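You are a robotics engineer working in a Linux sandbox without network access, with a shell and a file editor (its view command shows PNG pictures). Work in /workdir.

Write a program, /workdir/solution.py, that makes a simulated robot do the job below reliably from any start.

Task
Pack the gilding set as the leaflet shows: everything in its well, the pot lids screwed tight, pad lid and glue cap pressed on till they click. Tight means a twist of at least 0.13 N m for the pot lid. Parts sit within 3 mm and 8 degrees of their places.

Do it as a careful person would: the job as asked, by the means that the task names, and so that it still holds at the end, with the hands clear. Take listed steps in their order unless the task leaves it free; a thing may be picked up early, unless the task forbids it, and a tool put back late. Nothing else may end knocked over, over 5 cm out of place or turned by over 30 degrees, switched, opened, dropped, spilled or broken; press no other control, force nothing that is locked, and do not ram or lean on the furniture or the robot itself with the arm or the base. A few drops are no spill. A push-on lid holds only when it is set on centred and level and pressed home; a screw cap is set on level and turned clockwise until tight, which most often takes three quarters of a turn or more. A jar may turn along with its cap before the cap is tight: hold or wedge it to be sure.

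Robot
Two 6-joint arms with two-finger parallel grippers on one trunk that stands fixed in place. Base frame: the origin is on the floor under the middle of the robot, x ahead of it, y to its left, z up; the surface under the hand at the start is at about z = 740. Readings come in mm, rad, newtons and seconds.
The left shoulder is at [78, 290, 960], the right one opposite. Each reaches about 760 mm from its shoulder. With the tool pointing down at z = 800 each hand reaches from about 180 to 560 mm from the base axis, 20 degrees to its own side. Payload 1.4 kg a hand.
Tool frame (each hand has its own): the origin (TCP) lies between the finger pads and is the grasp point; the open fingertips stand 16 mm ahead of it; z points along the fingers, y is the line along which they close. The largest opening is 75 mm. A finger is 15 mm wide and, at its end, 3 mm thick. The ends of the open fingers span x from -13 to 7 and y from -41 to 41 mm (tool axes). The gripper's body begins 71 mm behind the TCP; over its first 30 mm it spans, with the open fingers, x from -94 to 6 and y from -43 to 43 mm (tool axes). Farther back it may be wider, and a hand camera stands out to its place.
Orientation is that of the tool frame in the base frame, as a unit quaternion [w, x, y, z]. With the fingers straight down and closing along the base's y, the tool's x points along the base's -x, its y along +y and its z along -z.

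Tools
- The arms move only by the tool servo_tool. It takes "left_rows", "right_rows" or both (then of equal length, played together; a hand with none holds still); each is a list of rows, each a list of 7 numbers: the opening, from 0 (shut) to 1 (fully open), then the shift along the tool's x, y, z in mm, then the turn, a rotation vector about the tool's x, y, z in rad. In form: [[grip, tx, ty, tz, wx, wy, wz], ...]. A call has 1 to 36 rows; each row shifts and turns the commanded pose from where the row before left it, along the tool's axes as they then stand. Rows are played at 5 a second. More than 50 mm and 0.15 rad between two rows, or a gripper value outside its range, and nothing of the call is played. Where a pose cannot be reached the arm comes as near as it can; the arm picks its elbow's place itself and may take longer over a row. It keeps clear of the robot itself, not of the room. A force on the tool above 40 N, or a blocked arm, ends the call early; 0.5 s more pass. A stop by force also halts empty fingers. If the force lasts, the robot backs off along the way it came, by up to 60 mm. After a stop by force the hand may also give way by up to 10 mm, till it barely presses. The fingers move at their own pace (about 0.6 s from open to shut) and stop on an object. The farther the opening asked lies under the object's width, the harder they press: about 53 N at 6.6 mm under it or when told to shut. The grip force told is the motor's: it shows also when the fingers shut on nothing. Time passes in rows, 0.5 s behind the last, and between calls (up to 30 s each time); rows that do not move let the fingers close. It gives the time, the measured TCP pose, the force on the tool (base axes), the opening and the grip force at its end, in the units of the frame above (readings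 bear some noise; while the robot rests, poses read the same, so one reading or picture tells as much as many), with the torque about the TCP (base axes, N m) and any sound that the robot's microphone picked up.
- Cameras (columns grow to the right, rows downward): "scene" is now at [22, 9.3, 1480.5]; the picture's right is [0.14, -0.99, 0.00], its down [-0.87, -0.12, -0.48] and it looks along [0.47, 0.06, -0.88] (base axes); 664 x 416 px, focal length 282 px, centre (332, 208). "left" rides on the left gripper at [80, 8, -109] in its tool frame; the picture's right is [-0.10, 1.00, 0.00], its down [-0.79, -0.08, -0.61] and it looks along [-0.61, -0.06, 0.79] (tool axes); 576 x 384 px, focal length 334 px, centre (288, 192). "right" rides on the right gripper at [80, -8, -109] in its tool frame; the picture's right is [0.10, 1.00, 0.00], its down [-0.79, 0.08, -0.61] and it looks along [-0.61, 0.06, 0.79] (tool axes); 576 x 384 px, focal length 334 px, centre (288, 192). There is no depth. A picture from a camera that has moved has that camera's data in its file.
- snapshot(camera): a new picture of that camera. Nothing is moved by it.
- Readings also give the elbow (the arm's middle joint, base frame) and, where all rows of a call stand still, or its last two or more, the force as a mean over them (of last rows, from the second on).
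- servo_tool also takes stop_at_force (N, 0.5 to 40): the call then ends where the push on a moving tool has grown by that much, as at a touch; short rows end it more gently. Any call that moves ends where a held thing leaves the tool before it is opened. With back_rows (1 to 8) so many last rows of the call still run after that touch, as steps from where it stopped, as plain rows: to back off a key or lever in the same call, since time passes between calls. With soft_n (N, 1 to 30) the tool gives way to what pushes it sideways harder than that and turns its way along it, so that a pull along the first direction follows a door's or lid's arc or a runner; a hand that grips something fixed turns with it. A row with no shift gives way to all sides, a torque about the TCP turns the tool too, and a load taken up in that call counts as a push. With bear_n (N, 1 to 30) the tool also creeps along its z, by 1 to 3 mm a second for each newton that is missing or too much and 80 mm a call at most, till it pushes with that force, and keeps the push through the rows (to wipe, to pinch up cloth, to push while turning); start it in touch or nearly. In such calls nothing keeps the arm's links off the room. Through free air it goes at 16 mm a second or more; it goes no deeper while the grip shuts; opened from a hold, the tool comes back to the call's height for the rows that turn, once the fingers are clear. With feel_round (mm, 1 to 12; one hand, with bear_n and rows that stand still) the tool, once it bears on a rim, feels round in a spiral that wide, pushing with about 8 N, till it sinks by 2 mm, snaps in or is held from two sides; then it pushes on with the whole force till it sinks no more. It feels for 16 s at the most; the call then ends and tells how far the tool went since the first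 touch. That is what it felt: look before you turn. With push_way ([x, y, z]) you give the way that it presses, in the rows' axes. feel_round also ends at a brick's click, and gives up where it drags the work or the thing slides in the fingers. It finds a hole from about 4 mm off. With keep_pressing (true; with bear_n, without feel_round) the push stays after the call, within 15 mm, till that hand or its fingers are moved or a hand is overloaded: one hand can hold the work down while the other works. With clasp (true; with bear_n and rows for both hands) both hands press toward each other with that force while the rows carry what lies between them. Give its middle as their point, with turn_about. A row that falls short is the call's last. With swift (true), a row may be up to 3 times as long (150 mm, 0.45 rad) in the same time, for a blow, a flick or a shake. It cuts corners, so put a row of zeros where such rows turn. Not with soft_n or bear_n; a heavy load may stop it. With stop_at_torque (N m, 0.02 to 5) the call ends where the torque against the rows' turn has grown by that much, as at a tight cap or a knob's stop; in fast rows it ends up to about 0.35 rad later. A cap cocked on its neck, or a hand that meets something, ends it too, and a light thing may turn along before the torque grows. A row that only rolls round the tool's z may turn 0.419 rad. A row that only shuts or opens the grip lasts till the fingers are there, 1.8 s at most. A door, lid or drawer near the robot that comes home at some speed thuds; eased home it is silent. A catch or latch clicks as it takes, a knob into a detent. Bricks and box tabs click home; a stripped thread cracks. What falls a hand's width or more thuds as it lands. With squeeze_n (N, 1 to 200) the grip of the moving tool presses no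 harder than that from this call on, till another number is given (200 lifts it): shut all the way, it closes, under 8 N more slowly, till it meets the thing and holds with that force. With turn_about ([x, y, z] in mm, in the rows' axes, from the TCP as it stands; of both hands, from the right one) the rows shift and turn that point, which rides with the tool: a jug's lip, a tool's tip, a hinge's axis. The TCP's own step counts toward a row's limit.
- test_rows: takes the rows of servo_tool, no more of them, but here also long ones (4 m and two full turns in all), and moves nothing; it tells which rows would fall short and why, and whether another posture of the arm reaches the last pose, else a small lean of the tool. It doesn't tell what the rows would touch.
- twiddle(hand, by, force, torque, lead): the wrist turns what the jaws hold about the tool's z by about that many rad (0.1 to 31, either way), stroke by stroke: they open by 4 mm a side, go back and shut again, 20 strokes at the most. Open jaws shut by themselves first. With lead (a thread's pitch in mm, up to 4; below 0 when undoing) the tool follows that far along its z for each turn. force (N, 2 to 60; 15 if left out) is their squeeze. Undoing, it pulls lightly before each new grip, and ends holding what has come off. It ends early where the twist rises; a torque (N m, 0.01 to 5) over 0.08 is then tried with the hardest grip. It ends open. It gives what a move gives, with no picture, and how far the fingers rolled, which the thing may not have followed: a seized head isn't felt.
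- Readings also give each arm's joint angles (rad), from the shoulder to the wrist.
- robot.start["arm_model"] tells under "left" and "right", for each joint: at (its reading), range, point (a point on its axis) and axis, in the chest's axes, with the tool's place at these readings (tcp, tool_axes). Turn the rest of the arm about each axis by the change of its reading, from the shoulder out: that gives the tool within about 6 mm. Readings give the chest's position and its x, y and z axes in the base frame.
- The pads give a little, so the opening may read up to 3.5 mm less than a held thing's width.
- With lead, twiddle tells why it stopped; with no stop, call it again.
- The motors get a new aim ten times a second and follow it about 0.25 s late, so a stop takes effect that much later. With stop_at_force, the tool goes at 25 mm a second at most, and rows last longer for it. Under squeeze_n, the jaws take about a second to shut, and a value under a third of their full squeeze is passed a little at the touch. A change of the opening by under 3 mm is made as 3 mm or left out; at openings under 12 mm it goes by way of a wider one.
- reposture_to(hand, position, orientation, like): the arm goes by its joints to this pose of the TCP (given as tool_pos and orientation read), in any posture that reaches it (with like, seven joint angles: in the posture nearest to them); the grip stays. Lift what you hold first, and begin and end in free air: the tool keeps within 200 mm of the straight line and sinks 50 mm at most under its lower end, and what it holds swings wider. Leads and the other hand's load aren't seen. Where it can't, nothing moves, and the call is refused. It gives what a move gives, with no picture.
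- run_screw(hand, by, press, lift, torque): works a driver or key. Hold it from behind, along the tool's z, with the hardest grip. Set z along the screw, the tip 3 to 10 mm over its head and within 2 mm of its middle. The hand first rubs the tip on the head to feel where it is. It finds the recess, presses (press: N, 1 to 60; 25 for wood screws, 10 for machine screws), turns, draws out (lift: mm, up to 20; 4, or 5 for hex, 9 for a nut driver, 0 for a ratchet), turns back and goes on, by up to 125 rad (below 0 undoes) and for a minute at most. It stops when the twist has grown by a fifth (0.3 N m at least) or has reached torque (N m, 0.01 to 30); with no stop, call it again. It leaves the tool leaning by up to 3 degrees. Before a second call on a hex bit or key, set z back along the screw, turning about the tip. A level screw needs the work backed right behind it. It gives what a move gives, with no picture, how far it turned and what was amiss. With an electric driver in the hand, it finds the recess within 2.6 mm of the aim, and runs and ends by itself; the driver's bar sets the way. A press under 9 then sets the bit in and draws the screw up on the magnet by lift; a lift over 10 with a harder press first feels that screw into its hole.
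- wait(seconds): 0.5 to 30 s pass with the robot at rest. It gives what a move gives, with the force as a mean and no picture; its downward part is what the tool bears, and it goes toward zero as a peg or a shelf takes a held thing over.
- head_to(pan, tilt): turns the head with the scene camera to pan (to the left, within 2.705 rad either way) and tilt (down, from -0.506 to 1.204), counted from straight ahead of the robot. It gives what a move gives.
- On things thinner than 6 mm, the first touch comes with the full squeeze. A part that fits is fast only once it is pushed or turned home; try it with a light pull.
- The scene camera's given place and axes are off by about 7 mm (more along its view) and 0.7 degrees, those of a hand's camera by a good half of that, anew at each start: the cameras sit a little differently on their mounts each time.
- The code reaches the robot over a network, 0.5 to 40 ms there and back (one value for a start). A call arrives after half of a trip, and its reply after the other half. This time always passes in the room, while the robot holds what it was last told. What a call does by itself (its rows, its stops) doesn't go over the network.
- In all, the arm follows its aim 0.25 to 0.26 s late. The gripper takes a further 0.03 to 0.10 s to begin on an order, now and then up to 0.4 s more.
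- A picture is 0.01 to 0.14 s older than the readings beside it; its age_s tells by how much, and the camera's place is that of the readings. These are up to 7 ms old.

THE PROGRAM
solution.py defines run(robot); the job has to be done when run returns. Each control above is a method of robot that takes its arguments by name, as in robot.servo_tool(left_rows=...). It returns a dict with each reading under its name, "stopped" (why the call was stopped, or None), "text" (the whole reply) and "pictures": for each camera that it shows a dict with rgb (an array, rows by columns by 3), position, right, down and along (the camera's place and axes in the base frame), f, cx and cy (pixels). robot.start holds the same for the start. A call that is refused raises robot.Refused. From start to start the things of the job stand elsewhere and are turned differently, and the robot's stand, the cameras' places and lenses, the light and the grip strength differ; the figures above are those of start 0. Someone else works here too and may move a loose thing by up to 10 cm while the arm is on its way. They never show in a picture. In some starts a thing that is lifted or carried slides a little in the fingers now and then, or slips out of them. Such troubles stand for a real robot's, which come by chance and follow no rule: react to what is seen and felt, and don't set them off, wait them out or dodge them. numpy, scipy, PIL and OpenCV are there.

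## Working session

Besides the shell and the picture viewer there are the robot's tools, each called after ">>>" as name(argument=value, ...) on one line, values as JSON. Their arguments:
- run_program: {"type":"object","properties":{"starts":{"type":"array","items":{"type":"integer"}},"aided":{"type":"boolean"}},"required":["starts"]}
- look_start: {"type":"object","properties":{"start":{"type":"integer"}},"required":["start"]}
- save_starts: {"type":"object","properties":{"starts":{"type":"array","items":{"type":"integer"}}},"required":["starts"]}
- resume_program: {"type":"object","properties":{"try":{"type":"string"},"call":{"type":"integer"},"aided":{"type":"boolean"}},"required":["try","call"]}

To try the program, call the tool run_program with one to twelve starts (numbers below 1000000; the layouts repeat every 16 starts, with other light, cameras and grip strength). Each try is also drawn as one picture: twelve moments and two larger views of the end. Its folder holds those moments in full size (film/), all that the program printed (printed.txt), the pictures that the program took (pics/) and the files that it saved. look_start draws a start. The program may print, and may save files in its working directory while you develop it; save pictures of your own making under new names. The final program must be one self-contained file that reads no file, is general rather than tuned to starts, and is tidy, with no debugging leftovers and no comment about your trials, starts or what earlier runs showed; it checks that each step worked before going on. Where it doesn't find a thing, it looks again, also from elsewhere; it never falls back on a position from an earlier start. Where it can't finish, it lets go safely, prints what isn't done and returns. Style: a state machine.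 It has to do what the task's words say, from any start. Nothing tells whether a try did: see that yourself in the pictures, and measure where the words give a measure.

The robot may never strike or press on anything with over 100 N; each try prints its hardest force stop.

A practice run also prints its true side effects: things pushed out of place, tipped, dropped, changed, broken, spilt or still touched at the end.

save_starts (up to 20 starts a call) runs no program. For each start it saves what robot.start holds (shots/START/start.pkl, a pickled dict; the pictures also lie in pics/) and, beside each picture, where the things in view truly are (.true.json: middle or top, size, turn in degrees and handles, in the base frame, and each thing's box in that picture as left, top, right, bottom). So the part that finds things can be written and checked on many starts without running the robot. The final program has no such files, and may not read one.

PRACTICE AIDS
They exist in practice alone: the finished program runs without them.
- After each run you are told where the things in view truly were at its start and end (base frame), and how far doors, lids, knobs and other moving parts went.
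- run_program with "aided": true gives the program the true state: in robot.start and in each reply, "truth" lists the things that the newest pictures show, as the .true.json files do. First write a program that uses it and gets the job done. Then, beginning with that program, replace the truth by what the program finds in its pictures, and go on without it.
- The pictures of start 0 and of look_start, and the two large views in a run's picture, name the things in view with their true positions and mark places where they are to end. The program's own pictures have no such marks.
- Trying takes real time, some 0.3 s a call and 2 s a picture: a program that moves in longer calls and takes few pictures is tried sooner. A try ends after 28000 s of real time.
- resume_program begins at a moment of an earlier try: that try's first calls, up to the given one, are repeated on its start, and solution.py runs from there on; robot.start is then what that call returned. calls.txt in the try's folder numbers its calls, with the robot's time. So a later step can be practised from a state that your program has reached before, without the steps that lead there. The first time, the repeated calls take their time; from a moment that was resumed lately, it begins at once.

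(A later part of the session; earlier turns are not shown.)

```bash
cd /workdir; cat src/p5_arm.py src/p6_planning.py
```

```text
# ------------------------------------------------------------------------------------------------- the arms

FULL_OPENING = 75.0
NO_PUSH = np.zeros(6)
NO_LOAD = np.zeros((0, 3))
TRAY_COLOUR = np.array([135.0, 92.0, 167.0])
HAND_CORNERS = np.array([*itertools.product([-96, 8], [-60, 60], [-57, -95]), *itertools.product([108], [-28, 28], [-98, -140]),
                         (0, -40, 16), (0, 40, 16), (-44, 0, -166)], float)
ARCH = np.array([0, -1.0, 0, 1.0, 0, 0])  # the joints' way of raising the hand without tilting it
HEADROOM = 12.0


class Mishap(Exception):
    """Something did not go as it should."""


def reach_margin(side, poses):
    """How far reported poses lie inside the arm's reach and ranges and off the robot's body; 1 is a safe distance."""
    joints, spare = solve_joints(side, poses)
    inside = np.minimum(joints - JOINT_RANGE[:, 0], JOINT_RANGE[:, 1] - joints).min(-1)
    corners = apply(poses, HAND_CORNERS)
    stand = np.maximum(corners[..., 0] - STAND_FRONT, corners[..., 2] - STAND_TOP).min(-1)
    mast = norm(corners[..., :2], axis=-1).min(-1)
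    beside = apply(inv(link_frames(side, joints)[1]) @ poses, HAND_CORNERS)
    beside[..., 2] -= np.clip(beside[..., 2], 0, UPPER_ARM)
    upper_arm = norm(beside, axis=-1).min(-1)
    return np.min([spare / 10, inside / 0.07, (stand - 6) / 8, (mast - 80) / 10, (upper_arm - 70) / 12], axis=0)


def white_balance(view):
    return TRAY_COLOUR / np.median(view.rgb[bright_purple(view)], axis=0)


def heard_click(reply):
    return any(line.startswith("heard") and ("snap" in line or "click" in line) for line in reply["text"].splitlines())


def wrench(force=(0, 0, 0), torque=(0, 0, 0)):
    return np.array([*force, *torque], float)


class Arm:
    """One arm with its gripper and camera; all poses given to it are true poses in the world."""

    def __init__(self, robot, hand):
        self.robot, self.hand, self.side = robot, hand, SIDES[hand]
        self.errors = ArmErrors(self.side)
        self.mount = nominal_mount(self.side)
        self.balance = np.ones(3)
        self.play = np.zeros(6)   # on which side of its backlash each joint lies
        self.drift = np.zeros(6)  # what the latest look at the tray adds to the learnt errors
        self.lag = np.zeros(6)    # by how much the joints trail their command in free air
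        self.pushing = False
        self.clicked = False
        self.read(robot.start)
        self.command = self.reported
        self.grip = min(self.opening, FULL_OPENING)
        self.reported_mount = inv(self.reported) @ camera_pose(robot.start["pictures"][hand])

    def read(self, reply):
        w, x, y, z = reply[f"{self.hand}_orientation"]
        self.reported = frame(Rotation.from_quat([x, y, z, w]).as_matrix(), reply[f"{self.hand}_tool_pos"])
        self.opening = reply[f"{self.hand}_grip_width"]
        self.torque = np.array(reply[f"{self.hand}_wrist_torque"])

    @property
    def pose(self):
        return nudged(self.errors.true_pose(self.reported, self.play), self.drift)

    def to_reported(self, pose):
        return self.errors.reported_pose(nudged(pose, -self.drift), self.play)

    def margin(self, poses):
        return reach_margin(self.side, poses @ inv(self.errors.true_pose(poses)) @ poses)

    def joints(self, reported):
        return solve_joints(self.side, np.asarray(reported))[0]

    def follow(self, commands, pace=45.0, rest=0, **options):
        """Plays rows through the commanded poses, `pace` mm a row at most."""
        path = [self.command]
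        for command in commands:
            path += between(path[-1], command, pace, min(pace / 120, 0.14))
        turns = np.diff(self.joints(path), axis=0)
        path += path[-1:] * rest
        steps = inv(path[:-1]) @ np.array(path[1:])
        grip = np.full(len(steps), self.grip / FULL_OPENING)
        rows = np.column_stack([grip, steps[:, :3, 3], rotation_vector(steps)]).round(6).tolist()
        before = self.joints(self.reported)
        for first in range(0, len(rows), 36):
            reply = self.robot.servo_tool(**{f"{self.hand}_rows": rows[first:first + 36]}, **options)
            self.clicked |= heard_click(reply)
            if reply["stopped"]:
                break
        self.read(reply)
        self.command = self.reported if reply["stopped"] else path[-1]
        turns[-1] += self.joints(self.reported) - before - turns.sum(0)
        for turn in turns:
            self.play = np.clip(self.play + turn / 0.002, -1, 1)
        if reply["stopped"]:
            raise Mishap(reply["stopped"])

    def straighten(self):
        """Puts the arm, in free air, back into its usual posture and its command in step with its pose."""
        joints = np.clip(self.joints(raised(self.reported, 15)), *(JOINT_RANGE + [0.1, -0.1]).T)
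        pose = link_frames(self.side, joints)[-1]
        x, y, z, w = Rotation.from_matrix(pose[:3, :3]).as_quat().tolist()
        self.read(self.robot.reposture_to(hand=self.hand, position=pose[:3, 3].tolist(), orientation=[w, x, y, z],
                                          like=np.insert(joints, 2, 0).tolist()))
        self.command, self.pushing = pose, False

    def note_lag(self):
        if not self.pushing:
            self.lag = self.joints(self.command) - self.joints(self.reported)

    def move(self, target, pace=15.0):
        """Goes straight to a pose through free air."""
        self.note_lag()
        self.push([(pose, NO_PUSH) for pose in between(self.pose, target, pace, min(pace / 120, 0.14))], pace=1.2 * pace)
        self.pushing = False

    def push(self, stages, point=(0, 0, 0), pace=10.0, rest=1, **options):
        """Goes through (pose, wrench) stages, bending the soft joints so that a point of the tool gives the wrench."""
        joints = self.joints(self.to_reported(np.array([pose for pose, _ in stages])))
        bends = [joint_torques(self.side, angles, point, load) / JOINT_STIFFNESS for angles, (_, load) in zip(joints, stages)]
        self.pushing = True
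        self.follow(link_frames(self.side, joints + self.lag + bends)[-1], pace, rest, **options)

    def settle(self, target, tolerance=1.0, tries=4):
        """Corrects the tool's pose till it is near the target."""
        for _ in range(tries):
            error = gap(self.pose, target)
            if norm(error[:2]) < tolerance and abs(error[2]) < 1.5 * tolerance and norm(error[3:]) < 0.012 * tolerance:
                break
            self.move(nudged(self.pose, 0.8 * error), pace=8)
        if norm(gap(self.pose, target)[:3]) > tolerance + 6:
            raise Mishap("the hand does not get to its place")

    def outer_points(self, load):
        return np.vstack([hand_points(self.opening), hand_points(self.grip), load])

    def hover(self, pose, heights, load=NO_LOAD, least=10.0):
        """The lowest pose over a given one from which the hand can travel on."""
        poses = np.array([raised(pose, height) for height in np.arange(least, 130, 4)])
        return poses[np.argmax(clearance(widened(heights, 12), poses, self.outer_points(load)) > HEADROOM + 2)]

    def rise(self, heights, least, load=NO_LOAD):
        self.move(self.hover(self.pose, heights, load, least), pace=12)

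    def arch(self, start, end, heights, load):
        """Joint angles along a way that rises just enough to clear the height map, or None."""
        line, lifts = np.linspace(start, end, 60), np.arange(0, 0.65, 0.025)
        poses = link_frames(self.side, np.clip(line[:, None] + lifts[:, None] * ARCH, *(JOINT_RANGE + [0.02, -0.02]).T))[-1]
        free = clearance(widened(heights, 12), self.errors.true_pose(poses), self.outer_points(load)) > HEADROOM
        free &= reach_margin(self.side, poses) > 0
        needed = maximum_filter1d(free.argmax(1), 9)
        if not free[np.arange(60), needed].all():
            return None
        lift = np.max(lifts[needed] - 0.012 * abs(np.arange(60) - np.arange(60)[:, None]), axis=1)
        top = np.clip(line + lift[:, None] * ARCH, *(JOINT_RANGE + [0.02, -0.02]).T)
        return np.vstack([np.linspace(start, top[0], 20), top, np.linspace(top[-1], end, 20)])

    def way(self, target, heights, load=NO_LOAD):
        """Joint angles from here to a pose, clear of the height map with the hand and its load, or None."""
        start, end = self.joints([self.command, self.to_reported(target)])
        ways = [self.arch(start, end, heights, load)]
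        if ways[0] is None:
            middle = [(start[0] + end[0]) / 2, 0.2, 1.6, 1.2, np.pi / 2, (start[5] + end[5]) / 2]
            ways = [self.arch(start, middle, heights, load), self.arch(middle, end, heights, load)]
        return None if any(way is None for way in ways) else np.vstack(ways)

    def travel(self, target, heights, load=NO_LOAD, pace=36.0):
        """Goes joint by joint to a pose, starting and stopping gently."""
        self.drift, self.pushing = np.zeros(6), False
        joints = self.way(target, heights, load)
        if joints is None:
            raise Mishap("no clear way")
        path = link_frames(self.side, joints)[-1]
        steps = gap(path[:-1], path[1:])
        run = np.append(0, np.cumsum(np.maximum(norm(steps[:, :3], axis=1) / pace, norm(steps[:, 3:], axis=1) / 0.13)))
        share = np.linspace(0, 1, int(1.3 * run[-1]) + 3)[1:]
        marks = run[-1] * (share - 0.3 * np.sin(2 * np.pi * share) / (2 * np.pi))
        self.follow(link_frames(self.side, np.column_stack([np.interp(marks, run, angles) for angles in joints.T]))[-1], rest=1)
        if norm(gap(self.pose, target)[:3]) > 30:
            raise Mishap("the hand did not arrive")

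    def set_grip(self, opening, squeeze=200):
        self.grip = float(np.clip(opening, 0, FULL_OPENING))
        self.follow([self.command], rest=3 if squeeze < 200 else 1, squeeze_n=squeeze)

    def snapshot(self):
        picture = self.robot.snapshot(camera=self.hand)["pictures"][self.hand]
        self.reported = camera_pose(picture) @ inv(self.reported_mount)
        self.last_picture = picture
        return picture

    def look(self):
        return self.view_of(self.snapshot())

    def view_of(self, picture):
        return View(picture, self.pose @ self.mount, self.balance, gripper_cover(picture, self.side, self.mount, self.opening))

    def usable(self, poses, heights):
        """Those of the poses that the hand can travel to."""
        poses = poses[clearance(widened(heights, 12), poses, hand_points(FULL_OPENING)) > HEADROOM + 4]
        return poses[self.margin(poses) > 2]

    def viewpoints(self, target, distance, heights, dip=0.3):
        """Tool poses from which the camera sees a point `dip` beyond its picture's middle."""
        yaw, pitch, bank = np.meshgrid(np.radians(np.arange(-180, 180, 15)), np.radians(np.arange(-40, 31, 10)),
                                       np.radians([-15, 0, 15]))
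        poses = spin(2, yaw.ravel()) @ spin(1, pitch.ravel()) @ spin(0, bank.ravel()) @ FINGERS_DOWN
        poses[:, :3, 3] = target - place_of(poses, place_of(self.mount, distance * unit(np.array([0, -dip, 1]))))
        return self.usable(poses, heights)

    def coverage(self, poses, points):
        """How well the camera would show each point from each tool pose, with the fingers shut (0 to 1)."""
        picture = self.last_picture
        free = (~gripper_cover(picture, self.side, self.mount, 0)).astype(np.float32)
        free = cv2.erode(free, np.ones((61, 61)), borderValue=0)
        cameras = poses @ self.mount
        local = apply(inv(cameras), points)
        pixels = local[..., :2] / np.maximum(local[..., 2:], 5) * picture["f"] + [picture["cx"], picture["cy"]]
        distance = norm(local, axis=-1)
        slant = np.arccos((cameras[:, None, 2, 3] - points[:, 2]) / distance)
        shown = free[np.clip(pixels[..., 1], 0, free.shape[0] - 1).astype(int), np.clip(pixels[..., 0], 0, free.shape[1] - 1).astype(int)]
        return shown * ramp(distance, 500, 310) * (0.4 + 0.6 * ramp(slant, 0.25, 0.5)) * ramp(slant, 1.15, 0.9)


# ---------------------------------------------------------------------------------------------------- planning

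YAWS = spin(2, np.arange(24) * np.pi / 12)
PITCHES = np.radians([0] + [sign * angle for sign in (-1, 1) for angle in (10, 20, 30, 38, 45, 52, 60, 68, 80, 90, 100, 115, 128, 138)])
REACH_IN, LET_GO = 15.0, 7.0  # how much wider than a part the fingers open
TRANSFER_COST = 2.5
STROKE_STEP = np.radians(10)


def pad_depth(kind):
    """How far along the tool's z a part is held."""
    return 13.0 if kind.name == "cap" else 11.0


def grip_pose(kind, pitch, height):
    """The tool in a part's frame, closing along y, with the lowest corner of its fingertips at a height."""
    depth = pad_depth(kind)
    return shift(z=height + (16 - depth) * np.cos(pitch) + 6 * abs(np.sin(pitch))) @ spin(1, pitch) @ FINGERS_DOWN @ shift(z=-depth)


def squared_up(part):
    """A round part's pose, turned about its axis till its x is level; any other part's pose as it is."""
    if part.kind.symmetry != ROUND or lean(part.pose) < 0.1:
        return part.pose
    axis = part.pose[:3, 2]
    level = unit(np.cross(UP, axis))
    return frame(np.array([level, np.cross(axis, level), axis]).T, part.pose[:3, 3])


@dataclass
class Transfer:
    """One carry: the arm, its pose in the part's frame, and where the part is put."""
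    arm: Arm
    grasp: np.ndarray
    target: np.ndarray
    final: bool


class Planner:
    """Finds the cheapest chain of carries that takes a part to its goal, setting it down between them if need be."""

    def __init__(self, arms, room, heights, part, random, whim):
        self.arms, self.room, self.part, self.random, self.whim = arms, room, part, random, whim
        self.heights, self.roomy = heights, widened(heights, 6)
        kind = part.kind
        self.lying = lean(part.pose) > 1
        self.alike = YAWS[::24 // kind.symmetry]
        styles = list(itertools.product(YAWS[::6 if kind.symmetry == 1 else 24], kind.grip_heights,
                                        PITCHES if self.lying else PITCHES[abs(PITCHES) < 1.2]))
        self.grips = np.array([face @ grip_pose(kind, pitch, height) for face, height, pitch in styles])
        self.grip_costs = np.array([0.4 * kind.grip_heights.index(height) for _, height, _ in styles])

    def costs(self, places, opening, least=0.5):
        """What it costs to hold the part, by place, turn that looks the same, arm and grip; endless where it can't be."""
        poses = places[:, None, None] @ self.alike[:, None] @ self.grips
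        points = hand_points(opening)
        clear = (poses[..., 2, 2] < -0.3) & (abs(poses[..., 2, 1]) < 0.6)
        clear[clear] = clearance(self.heights, poses[clear], points) > least
        chosen = poses[clear]
        costs = np.full((len(self.arms),) + clear.shape, np.inf)
        if len(chosen):
            common = ((np.arccos(np.minimum(-chosen[:, 2, 2], 1)) / 0.7) ** 2 + 3 * chosen[:, 2, 1] ** 2
                      + 1.5 * ramp(clearance(self.roomy, chosen, points), least, least - 4))
            for index, arm in enumerate(self.arms):
                margin = np.minimum(arm.margin(chosen), arm.margin(raised(chosen, 60)))
                unseen = clearance(self.heights, chosen, np.linspace((0, 0, 11), arm.mount[:3, 3], 24)[3:]) < 3
                costs[index][clear] = np.where(margin > 1, common + 1.5 * ramp(margin, 3.5, 1) + 4 * unseen, np.inf)
        return np.moveaxis(costs + self.whim * self.random.random(costs.shape), 0, 2)

    def rests(self):
        """Poses in which the part can be set down on the board: standing, or lying as it does now."""
        kind, around = self.part.kind, widened(self.heights, 44)
        spots = [place_of(self.room.board, (u, v, 0)) for v in (-120, -85, -20, 45, 110) for u in np.arange(-330, 331, 30)]
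        spots = [spot for spot in spots if around[tuple(cells(spot))] <= BOARD_TOP]
        wishes = itertools.product((350, 430), (-260, -170, -60, 40, 140, 250))
        chosen = {int(np.argmin([norm(spot[:2] - wish) for spot in spots])) for wish in wishes if spots}
        postures = list(YAWS[:24 // kind.symmetry])
        if self.lying:
            side = max(spin(0, np.pi / 2) @ YAWS[::6], key=lambda pose: pose[2, :3] @ self.part.pose[2, :3])
            postures += list(YAWS @ resting(kind, side @ shift(*-kind.middle)))
        return np.array([upright(*spots[index], heading(self.room.tray)) @ posture for index in chosen for posture in postures])

    def plan(self, goal):
        """The first carry of the cheapest chain, or None."""
        width, places = self.part.kind.width, goal[None]
        picks = self.costs(self.part.pose[None], width + REACH_IN)[0] + self.grip_costs
        puts = 1.5 * self.costs(places, width + LET_GO, 0.3)
        onward = puts.min((0, 1))
        rests = self.rests() if (picks + onward).min() > picks.min() + onward.min() + TRANSFER_COST else ()
        if len(rests):
            at_rests = self.costs(rests, width + REACH_IN)
            for _ in range(3):
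                by_rests = at_rests + (at_rests + onward + self.grip_costs).min((1, 2, 3), keepdims=True) + TRANSFER_COST
                onward = np.minimum(onward, by_rests.min((0, 1)))
            places, puts = np.concatenate([places, rests]), np.concatenate([puts, by_rests])
        if not np.isfinite((picks + onward).min()):
            return None
        first, arm, grip = np.unravel_index((picks + onward).argmin(), picks.shape)
        place, last = np.unravel_index(puts[..., arm, grip].argmin(), puts.shape[:2])
        return Transfer(self.arms[arm], self.alike[first] @ self.grips[grip],
                        places[place] @ self.alike[last] @ inv(self.alike[first]), place == 0)


def plan_strokes(arms, heights, lid, random, whim):
    """The arm, and its poses from the start to the end of the best clockwise stroke about a lid, or None."""
    kind, best = KINDS["lid"], None
    turns = np.arange(40, -40, -1) * STROKE_STEP
    for arm, pitch in itertools.product(arms, np.radians([0, -10, -20, -30, -38])):
        poses = lid @ spin(2, turns) @ grip_pose(kind, pitch, 4.5)
        good = (arm.margin(poses) > 1.3) & (clearance(heights, poses, hand_points(kind.width + 12)) > 0.5)
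        good[1:] &= abs(np.diff(arm.joints(poses), axis=0)).max(1) < 0.6
        for fine, run in itertools.groupby(range(len(turns)), good.__getitem__):
            run = list(run)
            rating = min(len(run), 16) + 6 * pitch + 0.02 * len(run) + 2 * whim * random.random()
            if fine and len(run) > 3 and (best is None or rating > best[0]):
                spare = max(len(run) - 16, 0) // 2
                best = rating, arm, poses[run[spare:spare + 16]]
    return best and best[1:]
```

```bash
cd /workdir; cat src/p7_bench.py src/p8_handling.py
```

```text
# ------------------------------------------------------------------------------------------------- the bench

TALLEST_PART = 66.0


class Bench:
    """What is known of the room and the parts, and the ways of looking at them."""

    def __init__(self, robot):
        self.robot = robot
        self.arms = [Arm(robot, hand) for hand in SIDES]
        self.unparked = list(self.arms)
        self.room = None
        self.parts = []
        self.random = np.random.default_rng(0)

    def heights(self, but=()):
        """The height map of the room and the parts; while parts are unknown, they may be anywhere."""
        if self.room is None:
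            return np.full(MAP_SHAPE, BOARD_TOP + TALLEST_PART, np.float32)
        heights = self.room.heights.copy()
        for part in self.parts:
            if part not in but:
                pile(heights, part.corners, part.corners[:, 2].max(), 1.5)
        return heights

    def blind_heights(self):
        return np.maximum(self.heights(), BOARD_TOP + TALLEST_PART)

    def use(self, arm):
        """Makes room for one arm, or for none, by parking the others."""
        for other in [other for other in self.unparked if other is not arm]:
            other.travel(shift(270, 480 * other.side, 1000) @ FINGERS_DOWN, self.heights())
            self.unparked.remove(other)
        self.unparked = [arm] if arm else []
        return arm

    def approach(self, arm, pose, opening):
        """Takes the empty hand to a pose, if it can at a height that clears any part wherever it may be."""
        self.use(arm).grip = opening
        arm.travel(pose, self.heights() if arm.way(pose, self.blind_heights()) is None else self.blind_heights())

    def find_room(self, pan, tilt):
        """Looks for the tray and the leaflet with the head's camera."""
        self.use(None)
        self.robot.head_to(pan=pan, tilt=tilt)
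        picture = self.robot.snapshot(camera="scene")["pictures"]["scene"]
        view = View(picture, camera_pose(picture))
        seen = find_tray(view)
        if seen is None:
            return False
        tray = upright(*seen[:2, 3], TRAY_TOP, heading(seen))
        leaflet = find_leaflet(View(picture, tray @ inv(seen) @ view.pose, white_balance(view)), tray)
        self.room = Room(tray, leaflet)
        return leaflet is not None

    def place_camera(self, arm, view, outline, reaches, spread, enough):
        """Corrects a view's pose by the fixed edges in it; tells whether enough of them were found."""
        tray = self.room.tray
        outline = in_sight(outline, tray, view, self.parts)
        fit = fit_pose([view], tray, lambda *_: outline, reaches, spread, pivot=place_of(inv(tray), arm.pose[:3, 3]))
        if fit.share < 0.6 or fit.count < enough:
            return False
        view.pose = tray @ inv(fit.pose) @ view.pose
        return True

    def calibrate(self, arm):
        """Measures the hand camera's mount, its colours and the arm's errors; returns the views of the tray."""
        heights = self.blind_heights() + 15
        poses = np.concatenate([self.use(arm).viewpoints(place_of(self.room.tray, (u, v, 0)), 250, heights + 10, 0.2)
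                                for u in (-70, 0, 70) for v in (-20, 30)])
        joints = arm.joints(poses)
        order = [np.argmin(norm(joints - joints.mean(0), axis=1))]
        arm.travel(poses[order[0]], heights)
        shots = []
        for opening in (25, 50, FULL_OPENING):
            arm.set_grip(opening)
            shots.append((arm.snapshot(), arm.opening))
        arm.mount, share = measure_mount(arm.side, shots)
        arm.balance = white_balance(arm.view_of(shots[-1][0]))
        views = []
        while len(views) < 9 and len(order) < 15:
            arm.travel(poses[order[-1]], heights)
            view, rough = arm.look(), len(views) < 4
            if rough:
                view.pose = aim_at_tray(view, self.room.tray)
            reaches, spread = ((16, 10, 6, 3, 2, 1.5), [15] * 3 + [0.05] * 3) if rough else ((10, 6, 3, 2, 1.5), [3] * 3 + [0.01] * 3)
            if self.place_camera(arm, view, TRAY_OUTLINE, reaches, spread, 120):
                arm.errors.learn(arm.reported, arm.play, view.pose @ inv(arm.mount))
                views.append(view)
            order.append(np.argmax(norm((joints[:, None] - joints[order]) * [2, 2, 2, 1, 1, 0.6], axis=2).min(1)))
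        return views

    def label_colours(self, views):
        """The colour of the label at each pot's well."""
        labels = apply(self.room.tray, [(u + along, LABEL_ROW, 0) for u in POT_WELLS for along in (-7, 0, 7)])
        votes = np.array([sum(sample(view.maps[colour] * view.open, view.project(labels)) for view in views).reshape(4, 3).sum(1)
                          for colour in POT_COLOURS])
        order = max(itertools.permutations(range(4)), key=lambda order: votes[order, range(4)].sum())
        return [POT_COLOURS[index] for index in order]

    def look(self, arm, with_board=True):
        """A new view from a hand, its pose and the arm's corrected by the tray and the board."""
        view = arm.look()
        outline = TRAY_OUTLINE
        if with_board:
            outline = Outline.join([outline, board_outline(place_of(inv(self.room.tray), view.pose[:3, 3]))])
        view.placed = self.place_camera(arm, view, outline, (12, 6, 3, 2, 1.5), [2] * 3 + [0.007] * 3, 25 if with_board else 50)
        if view.placed:
            arm.drift = gap(arm.errors.true_pose(arm.reported, arm.play), view.pose @ inv(arm.mount))
        return view

    def missing_kinds(self, parts):
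        return [kind for name, kind in KINDS.items() if sum(part.kind is kind for part in parts) < COUNTS[name]]

    def survey(self, arm, points, most, on_tray):
        """Looks at some points of the table from several sides and returns the parts that it sights there anew."""
        heights = self.blind_heights()
        low, high = points.min(0) - [230, 170, 0], points.max(0) + [40, 170, 0]
        x, y, z, yaw, pitch, bank = self.random.uniform([*low[:2], 840, -2.6, -0.6, -0.3], [*high[:2], 1010, 2.6, 0.6, 0.3], (5000, 6)).T
        poses = spin(2, yaw) @ spin(1, pitch) @ spin(0, bank) @ FINGERS_DOWN
        poses[:, :3, 3] = np.column_stack([x, y, z])
        poses = self.use(arm).usable(poses, heights)
        coverage, need, sightings = arm.coverage(poses, points), np.ones(len(points)), []
        arm.set_grip(0)
        for _ in range(most if len(poses) else 0):
            best = np.argmax(coverage @ need)
            need *= 1 - 0.7 * coverage[best]
            arm.travel(poses[best], heights)
            known = self.parts + [sighting for sighting in sort_out(sightings, self.parts) if sighting.rating > CERTAIN]
            sightings += spot_parts(self.room, self.look(arm), self.missing_kinds(known), known,
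                                    lambda spot: on_tray or self.room.ground(spot) < TRAY_TOP)
            if not self.missing_kinds(self.parts + [sighting for sighting in sort_out(sightings, self.parts) if sighting.rating > CERTAIN]):
                break
        return sightings

    def table_points(self, arm):
        """Points over the half of the table that is on an arm's side."""
        points = np.array([place_of(self.room.board, (-arm.side * u, v, 0)) for u in range(-20, 500, 30) for v in range(-215, 260, 30)])
        return np.array([point for point in points if self.room.in_the_open(point, point + 500 * UP)])

    def go_and_see(self, part, slant, avoid=(), along=None):
        """Looks at a part from close by, at a slant, from a side not yet tried and along an axis if one is given."""
        heights, choices = self.heights(), []
        for arm, distance in itertools.product(self.arms, (185, 250)):
            poses = arm.viewpoints(part.middle, distance, heights, 0.25)
            eyes = (poses @ arm.mount)[:, :3, 3]
            ways = unit(eyes - part.middle)
            sight_lines = np.linspace(part.middle + 45 * ways, eyes, 20, axis=1)
            costs = (3 * abs(np.arccos(ways[:, 2]) - slant) + abs(poses[:, 2, 1]) + (distance > 200) + 0.4 * (arm not in self.unparked)
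                     + 2 * (clearance(widened(heights, 10), np.eye(4), sight_lines) < 12) + abs(part.middle[1] - 300 * arm.side) / 400
                     + sum(2 * ramp(ways @ way, 0.75, 1) for way in avoid))
            if along is not None:
                costs += 3 * (1 - abs(ways @ along))
            choices += zip(costs, itertools.repeat(arm), poses)
        if not choices:
            raise Mishap(f"the {part.kind.name} can't be looked at")
        _, arm, pose = min(choices, key=lambda choice: choice[0])
        self.approach(arm, pose, FULL_OPENING)
        return self.look(arm)

    def others(self, part, within=np.inf):
        """The other parts round one, without that on which it sits."""
        return [other for other in self.parts if 12 < norm((other.middle - part.middle)[:2]) < within]

    def follow_part(self, view, part, reach, tilt):
        """Fits a known part to a new view."""
        floor = TRAY_TOP if self.room.ground(part.middle) == TRAY_TOP else 0
        starts = [part.pose] + [shift(*offset) @ part.pose for offset in circle(0.6 * reach, corners=4 if reach > 3 else 0)]
        return max((sight(view, part.kind, pose, tilt, min(reach, 4), self.others(part, 160), floor) for pose in starts),
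                   key=lambda sighting: sighting.evidence)

    def find_again(self, view, part):
        """The best sighting of a part near its known place, or else anywhere in the view."""
        others = self.others(part)
        sightings = [weighed(self.room, self.follow_part(view, part, 6, tilt_of(part)))]
        sightings += spot_parts(self.room, view, [part.kind], others, lambda spot: norm(spot - part.middle) < 170)
        sightings = [sighting for sighting in sightings if all(norm(sighting.middle - other.middle) > 20 for other in others)]
        if not sightings:
            return None
        best = max(sightings, key=lambda sighting: sighting.evidence)
        loose = weighed(self.room, self.follow_part(view, best, 3, ANY_TILT)) if best.rating < CERTAIN else best
        best = max(best, loose, key=lambda sighting: sighting.evidence)
        return best if best.rating > PLAUSIBLE else None

    def locate(self, part):
        """Looks at a part from close by, from up to three sides, and tells whether it is there."""
        tried, best = [], None
        for _ in range(3):
            view = self.go_and_see(part, 0.6, tried)
            tried.append(unit(view.pose[:3, 3] - part.middle))
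            seen = self.find_again(view, part)
            if seen and (best is None or seen.rating > best.rating):
                best, part.pose = seen, seen.pose
            if best and best.rating > CLEAR and norm(view.project(part.middle) - view.centre) < 190:
                break
        if best and part.kind.name == "cap" and lean(part.pose) > 1:
            self.find_mouth(part)
        return best is not None

    def find_mouth(self, cap):
        """Looks at the ends of the lying cap, and turns its pose so that the hollow end is its underside."""
        end_over_end, tried, hollow = shift(z=cap.kind.size[2]) @ spin(0, np.pi), [], 0.0
        while len(tried) < (2 if abs(hollow) > 0.15 else 4):
            view = self.go_and_see(cap, 0.95, tried, cap.pose[:3, 2])
            tried.append(unit(view.pose[:3, 3] - cap.middle))
            seen, facing = self.follow_part(view, cap, 4, tilt_of(cap)), tried[-1] @ cap.pose[:3, 2]
            if seen.rating > PLAUSIBLE:
                hollow -= facing * hollowness(view, seen.pose @ end_over_end if facing > 0 else seen.pose)
        if hollow < 0:
            cap.pose = cap.pose @ end_over_end

    def keep_in_sight(self, arm, part, reach):
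        """Corrects a part's pose from where the hand is; tells whether it is still there, as far as can be seen."""
        view = self.look(arm)
        seen = self.follow_part(view, part, reach, tilt_of(part))
        if seen.rating > PLAUSIBLE - 0.1:
            part.pose = seen.pose
            return True
        sight_line = np.linspace(part.middle, view.pose[:3, 3], 40)[4:]
        return sample(view.open, view.project(part.middle)) < 0.5 or clearance(self.room.heights, np.eye(4), sight_line) < 3

    def adopt(self, sightings):
        """Takes new sightings among the known parts; the doubtful ones only after a closer look."""
        found = sort_out(sightings, self.parts)
        self.parts += found
        for sighting in found:
            if sighting.rating < CLEAR and not self.locate(sighting):
                self.parts.remove(sighting)

    def find_missing(self, on_tray):
        for _ in range(3):
            sightings = []
            for arm in sorted(self.arms, key=lambda arm: arm not in self.unparked):
                if self.missing_kinds(self.parts + [seen for seen in sort_out(sightings, self.parts) if seen.rating > CERTAIN]):
                    sightings += self.survey(arm, self.table_points(arm), 7, on_tray)
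            self.adopt(sightings)

    def find_near(self, point):
        points = np.vstack([circle(radius, BOARD_TOP, 10) + point * [1, 1, 0] for radius in (15, 50, 85, 115)])
        arm = max(self.arms, key=lambda arm: arm.side * point[1])
        self.adopt(self.survey(arm, points, 4, True))

    def sits_at(self, view, part, goal):
        """Whether a view shows a part at its goal, in any turn that looks the same; None if it does not show it."""
        kind, last = part.kind, part.pose
        part.pose = goal = min(goal @ YAWS[::24 // kind.symmetry], key=lambda pose: norm(gap(pose, last)[3:]))
        there, elsewhere = self.follow_part(view, part, 1.5, LEVEL), []
        for part.pose in (last, raised(goal, 5), raised(goal, 11)):
            elsewhere.append(self.follow_part(view, part, 3, ANY_TILT))
        best = max(elsewhere, key=lambda seen: seen.evidence)
        astray = norm(best.middle - place_of(goal, kind.middle)) > 4 or lean(best.pose) > 0.12
        if astray and best.rating > PLAUSIBLE and best.evidence > 1.35 * there.evidence:
            part.pose = best.pose
            return False
        part.pose = goal if there.rating > PLAUSIBLE - 0.1 else last
        return part.pose is goal or None

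    def confirm(self, view, part, goal):
        """Whether a part is at its goal, or None; if the given view does not say so, it is looked at from other sides."""
        tried, verdicts = [], [self.sits_at(view, part, goal)]
        while not verdicts[-1] and len(verdicts) < 4 and verdicts.count(False) < 2:
            tried.append(unit(view.pose[:3, 3] - part.middle))
            view = self.go_and_see(part, 0.7, tried)
            verdicts.append(self.sits_at(view, part, goal))
        return verdicts[-1] or (False if verdicts.count(False) > 1 else None)


# ---------------------------------------------------------------------------------------------------- handling

DIP_TILT = np.radians(9)
TIGHT = 0.2  # N m as read: the 0.13 that is asked for and the joints' friction


def seated_in_fingers(kind, held):
    """A part's pose in the tool frame, once the shut fingers have centred it and squared it up."""
    across = held[1, :3] * [1, 1, 0]
    if kind.symmetry != ROUND:
        across = np.sign(across) * (abs(across) == abs(across).max())
    pinch = place_of(inv(held), (0, 0, pad_depth(kind))) * (1 - abs(across) if kind.symmetry != ROUND else UP)
    turn = np.cross(held[:3, :3] @ unit(across), [0, 1, 0])
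    centred = nudged(held @ shift(*pinch), np.append([0, -place_of(held, pinch)[1], 0], turn))
    return centred @ shift(*-pinch)


class Hold:
    """A part in an arm's fingers."""

    def __init__(self, bench, arm, part):
        self.bench, self.arm, self.part, self.origin = bench, arm, part, part.pose
        self.kind = sponge_kind(arm.opening) if part.kind.name == "sponge" else part.kind
        self.held = seated_in_fingers(part.kind, inv(arm.pose) @ part.pose)

    @property
    def pose(self):
        return self.arm.pose @ self.held

    @property
    def load(self):
        return apply(self.held, self.kind.body.corners)

    def tool_for(self, pose):
        return pose @ inv(self.held)

    def watch(self, leeway=1.0, floor=0.0):
        """Takes a picture, and from it corrects the arm's pose and the part's place in the fingers."""
        arm, kind = self.arm, self.kind
        self.part.pose = self.pose
        view = self.bench.look(arm)
        guess, axes = self.pose, np.kron(np.eye(2), arm.pose[:3, :3])

        def outline_in(view, pose):
            outline = kind.outline(view, pose)
            return outline.where(apply(pose, outline.points)[:, 2] > floor)

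        def fit(start, reaches, spread):
            return fit_pose([view], start, outline_in, reaches, axes @ np.diag(np.square(spread)) @ axes.T, guess, kind.middle)

        best = fit(guess, (3 * leeway, 2, 1.5), np.array([0.6 * leeway, 0.3, 0.6 * leeway, 0.004, 0.008 * leeway, 0.006]))
        usual = USUAL_SHARE.get(kind.name, 0.85)
        if best.share < 0.9 * usual:
            starts = [arm.pose @ shift(x, 0, z + pad_depth(kind)) @ spin(1, turn) @ shift(z=-pad_depth(kind)) @ self.held
                      for x, z in ((0, 0), (4, 3), (-4, -3), (-3, 4), (3, -4)) for turn in (0, -0.2, 0.2)]
            slid = max((fit(start, (8, 4, 2, 1.5), [4, 0.4, 4, 0.006, 0.15, 0.008]) for start in starts), key=lambda fit: fit.count)
            if slid.count > 1.4 * best.count and slid.share > 0.85 * usual:
                best = slid
        self.held = inv(arm.pose) @ best.pose
        self.part.pose = best.pose
        return best

    def carry(self, target, heights, least):
        """Takes the part to some height over a pose."""
        arm = self.arm
        arm.travel(arm.hover(self.tool_for(target), heights, self.load, least), heights, self.load, pace=28)

    def line_up(self, target, steps):
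        """Lowers the part to some heights over a pose in turn, looking at it before and after each."""
        for height in steps:
            self.watch()
            self.arm.move(self.tool_for(raised(target, height)), pace=9)
        self.watch()
        self.arm.settle(self.tool_for(raised(target, steps[-1])), 1.2)
        self.arm.note_lag()

    def push(self, stages, point=(0, 0, 0), pace=4.0, **options):
        """Goes through (pose of the part, force) stages; the force acts at a point of the part."""
        self.arm.push([(self.tool_for(pose), wrench(force)) for pose, force in stages], place_of(self.held, point), pace, **options)

    def wiggle(self, pose, down, sideways):
        """Bears down on the part while pushing it round to all sides."""
        self.push([(pose, force) for force in [*circle(sideways, -down, 12), *circle(sideways, -down, 12)[:1], -down * UP]], pace=6)

    def height_over(self, pose):
        return place_of(self.pose, self.kind.middle)[2] - place_of(pose, self.kind.middle)[2]

    def dip(self, rim, toward, back, height, tilt):
        """The part's pose with its foot's edge `toward` some side lowest, set back from its place in the well's rim."""
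        edge = self.edge(toward)
        return rim @ shift(*edge - back * toward + height * UP) @ from_vector([0, 0, 0, *tilt * np.cross(UP, toward)]) @ shift(*-edge)

    def edge(self, toward):
        return toward * self.kind.width / 2 if self.kind.symmetry == ROUND else np.sign(toward) * self.kind.size / 2

    def best_corner(self, rim, heights, whim):
        """The side of the well toward which the part and the hand have the most room to lean."""
        points = np.vstack([hand_points(self.arm.opening), apply(self.held, self.kind.body.corners[self.kind.body.corners[:, 2] > 20])])

        def rating(toward):
            poses = self.tool_for(np.array([self.dip(rim, toward, back, height, DIP_TILT) for back, height in ((3, 30), (3, -4), (0, -4))]))
            room = sum(min(clearance(widened(heights, margin), poses, points).min(), 2) for margin in (0, 4))
            return room + 4 * min(self.arm.margin(poses).min(), 2) - poses[1, 2, 2] + whim * self.bench.random.random()

        sides = circle(1, corners=8)
        return max(sides if self.kind.symmetry == ROUND else sides[1::2], key=rating)

    def insert(self, goal, heights, whim):
        """Dips a corner of the part into its well, slides it home, rights it and lowers it; tells whether it went in."""
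        depth = TRAY_TOP - goal[2, 3]
        rim = raised(goal, depth)
        toward = self.best_corner(rim, heights, whim)
        edge, along = self.edge(toward), rim[:3, :3] @ toward
        self.line_up(self.dip(rim, toward, 3, 0, DIP_TILT), (10, 2.5))
        for sink in (4, 6.5, 9):
            self.push([(self.dip(rim, toward, 3, -sink, DIP_TILT), -0.7 * UP)], edge)
            if place_of(self.pose, edge)[2] < TRAY_TOP - 1.8:
                break
        self.push([(self.dip(rim, toward, 0, -4, DIP_TILT), 1.2 * along + aside * np.cross(UP, along) - 0.7 * UP)
                   for aside in (0, 0.6, -0.6, 0)], edge)
        self.push([(goal, 0.8 * along - UP)], edge, pace=3)
        self.push([(goal, -3 * UP)])
        for sideways in (1.2, 2.2):
            if self.height_over(goal) > 1.5:
                self.wiggle(goal, 2.0, sideways)
        return self.height_over(goal) < min(0.5 * depth, 4.5)

    def set_on(self, goal, rim, sunk):
        """Sets a lid level on a neck that stands `rim` higher than its goal; tells whether it sank to within `sunk`."""
        self.line_up(goal, (rim + 9, rim + 2.5))
        self.push([(raised(goal, rim - 3), -0.3 * UP)])
        for sideways in (0.5, 1.0, 1.5, 2.2):
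            self.wiggle(raised(goal, sunk), 0.7, sideways)
            if self.height_over(goal) < sunk:
                break
        self.push([(raised(goal, sunk / 2), -2.5 * UP)])
        return self.height_over(goal) < sunk

    def let_go(self, heights):
        """Eases off, opens as far as there is room, and lifts the hand clear."""
        arm, width = self.arm, self.part.kind.width
        self.push([(self.pose, -0.4 * UP)], self.kind.middle, pace=8)
        self.part.pose = self.pose
        openings = width + np.arange(REACH_IN, LET_GO - 1, -2)
        room = [min(clearance(widened(heights, 2), arm.pose, hand_points(opening)), 0) for opening in openings]
        arm.set_grip(openings[np.argmax(room)])
        arm.rise(self.bench.heights(), 50)

    def set_down(self, target):
        heights = self.bench.heights(but=[self.part])
        self.arm.rise(heights, 5, self.load)
        self.carry(target, heights, 20)
        self.line_up(target, (4,))
        self.push([(target, -1.5 * UP)], self.kind.middle)
        self.let_go(heights)


def stroke(bench, arm, poses, centre, squeeze):
    """Grips a lid from just above, turns it till it resists, and opens; tells the steps turned and whether it resisted."""
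    opening = arm.grip
    bench.look(arm)
    arm.settle(raised(poses[0], 14), 2.5)
    arm.move(poses[0], pace=8)
    arm.settle(poses[0], 1.3)
    arm.note_lag()
    arm.set_grip(0, squeeze)
    if abs(arm.opening - KINDS["lid"].width + 1.5) > 3:
        raise Mishap("the lid is not between the fingers")
    steps, resists = 0, False
    while steps < len(poses) - 1 and not resists:
        piece = poses[steps + 1:steps + 4]
        arm.push([(pose, wrench(-2 * UP)) for pose in piece], place_of(inv(poses[0]), centre), pace=12)
        resists = arm.torque[2] > TIGHT
        steps += 0 if resists else len(piece)
    arm.push([(arm.pose, NO_PUSH)])
    arm.set_grip(opening)
    return steps, resists
```

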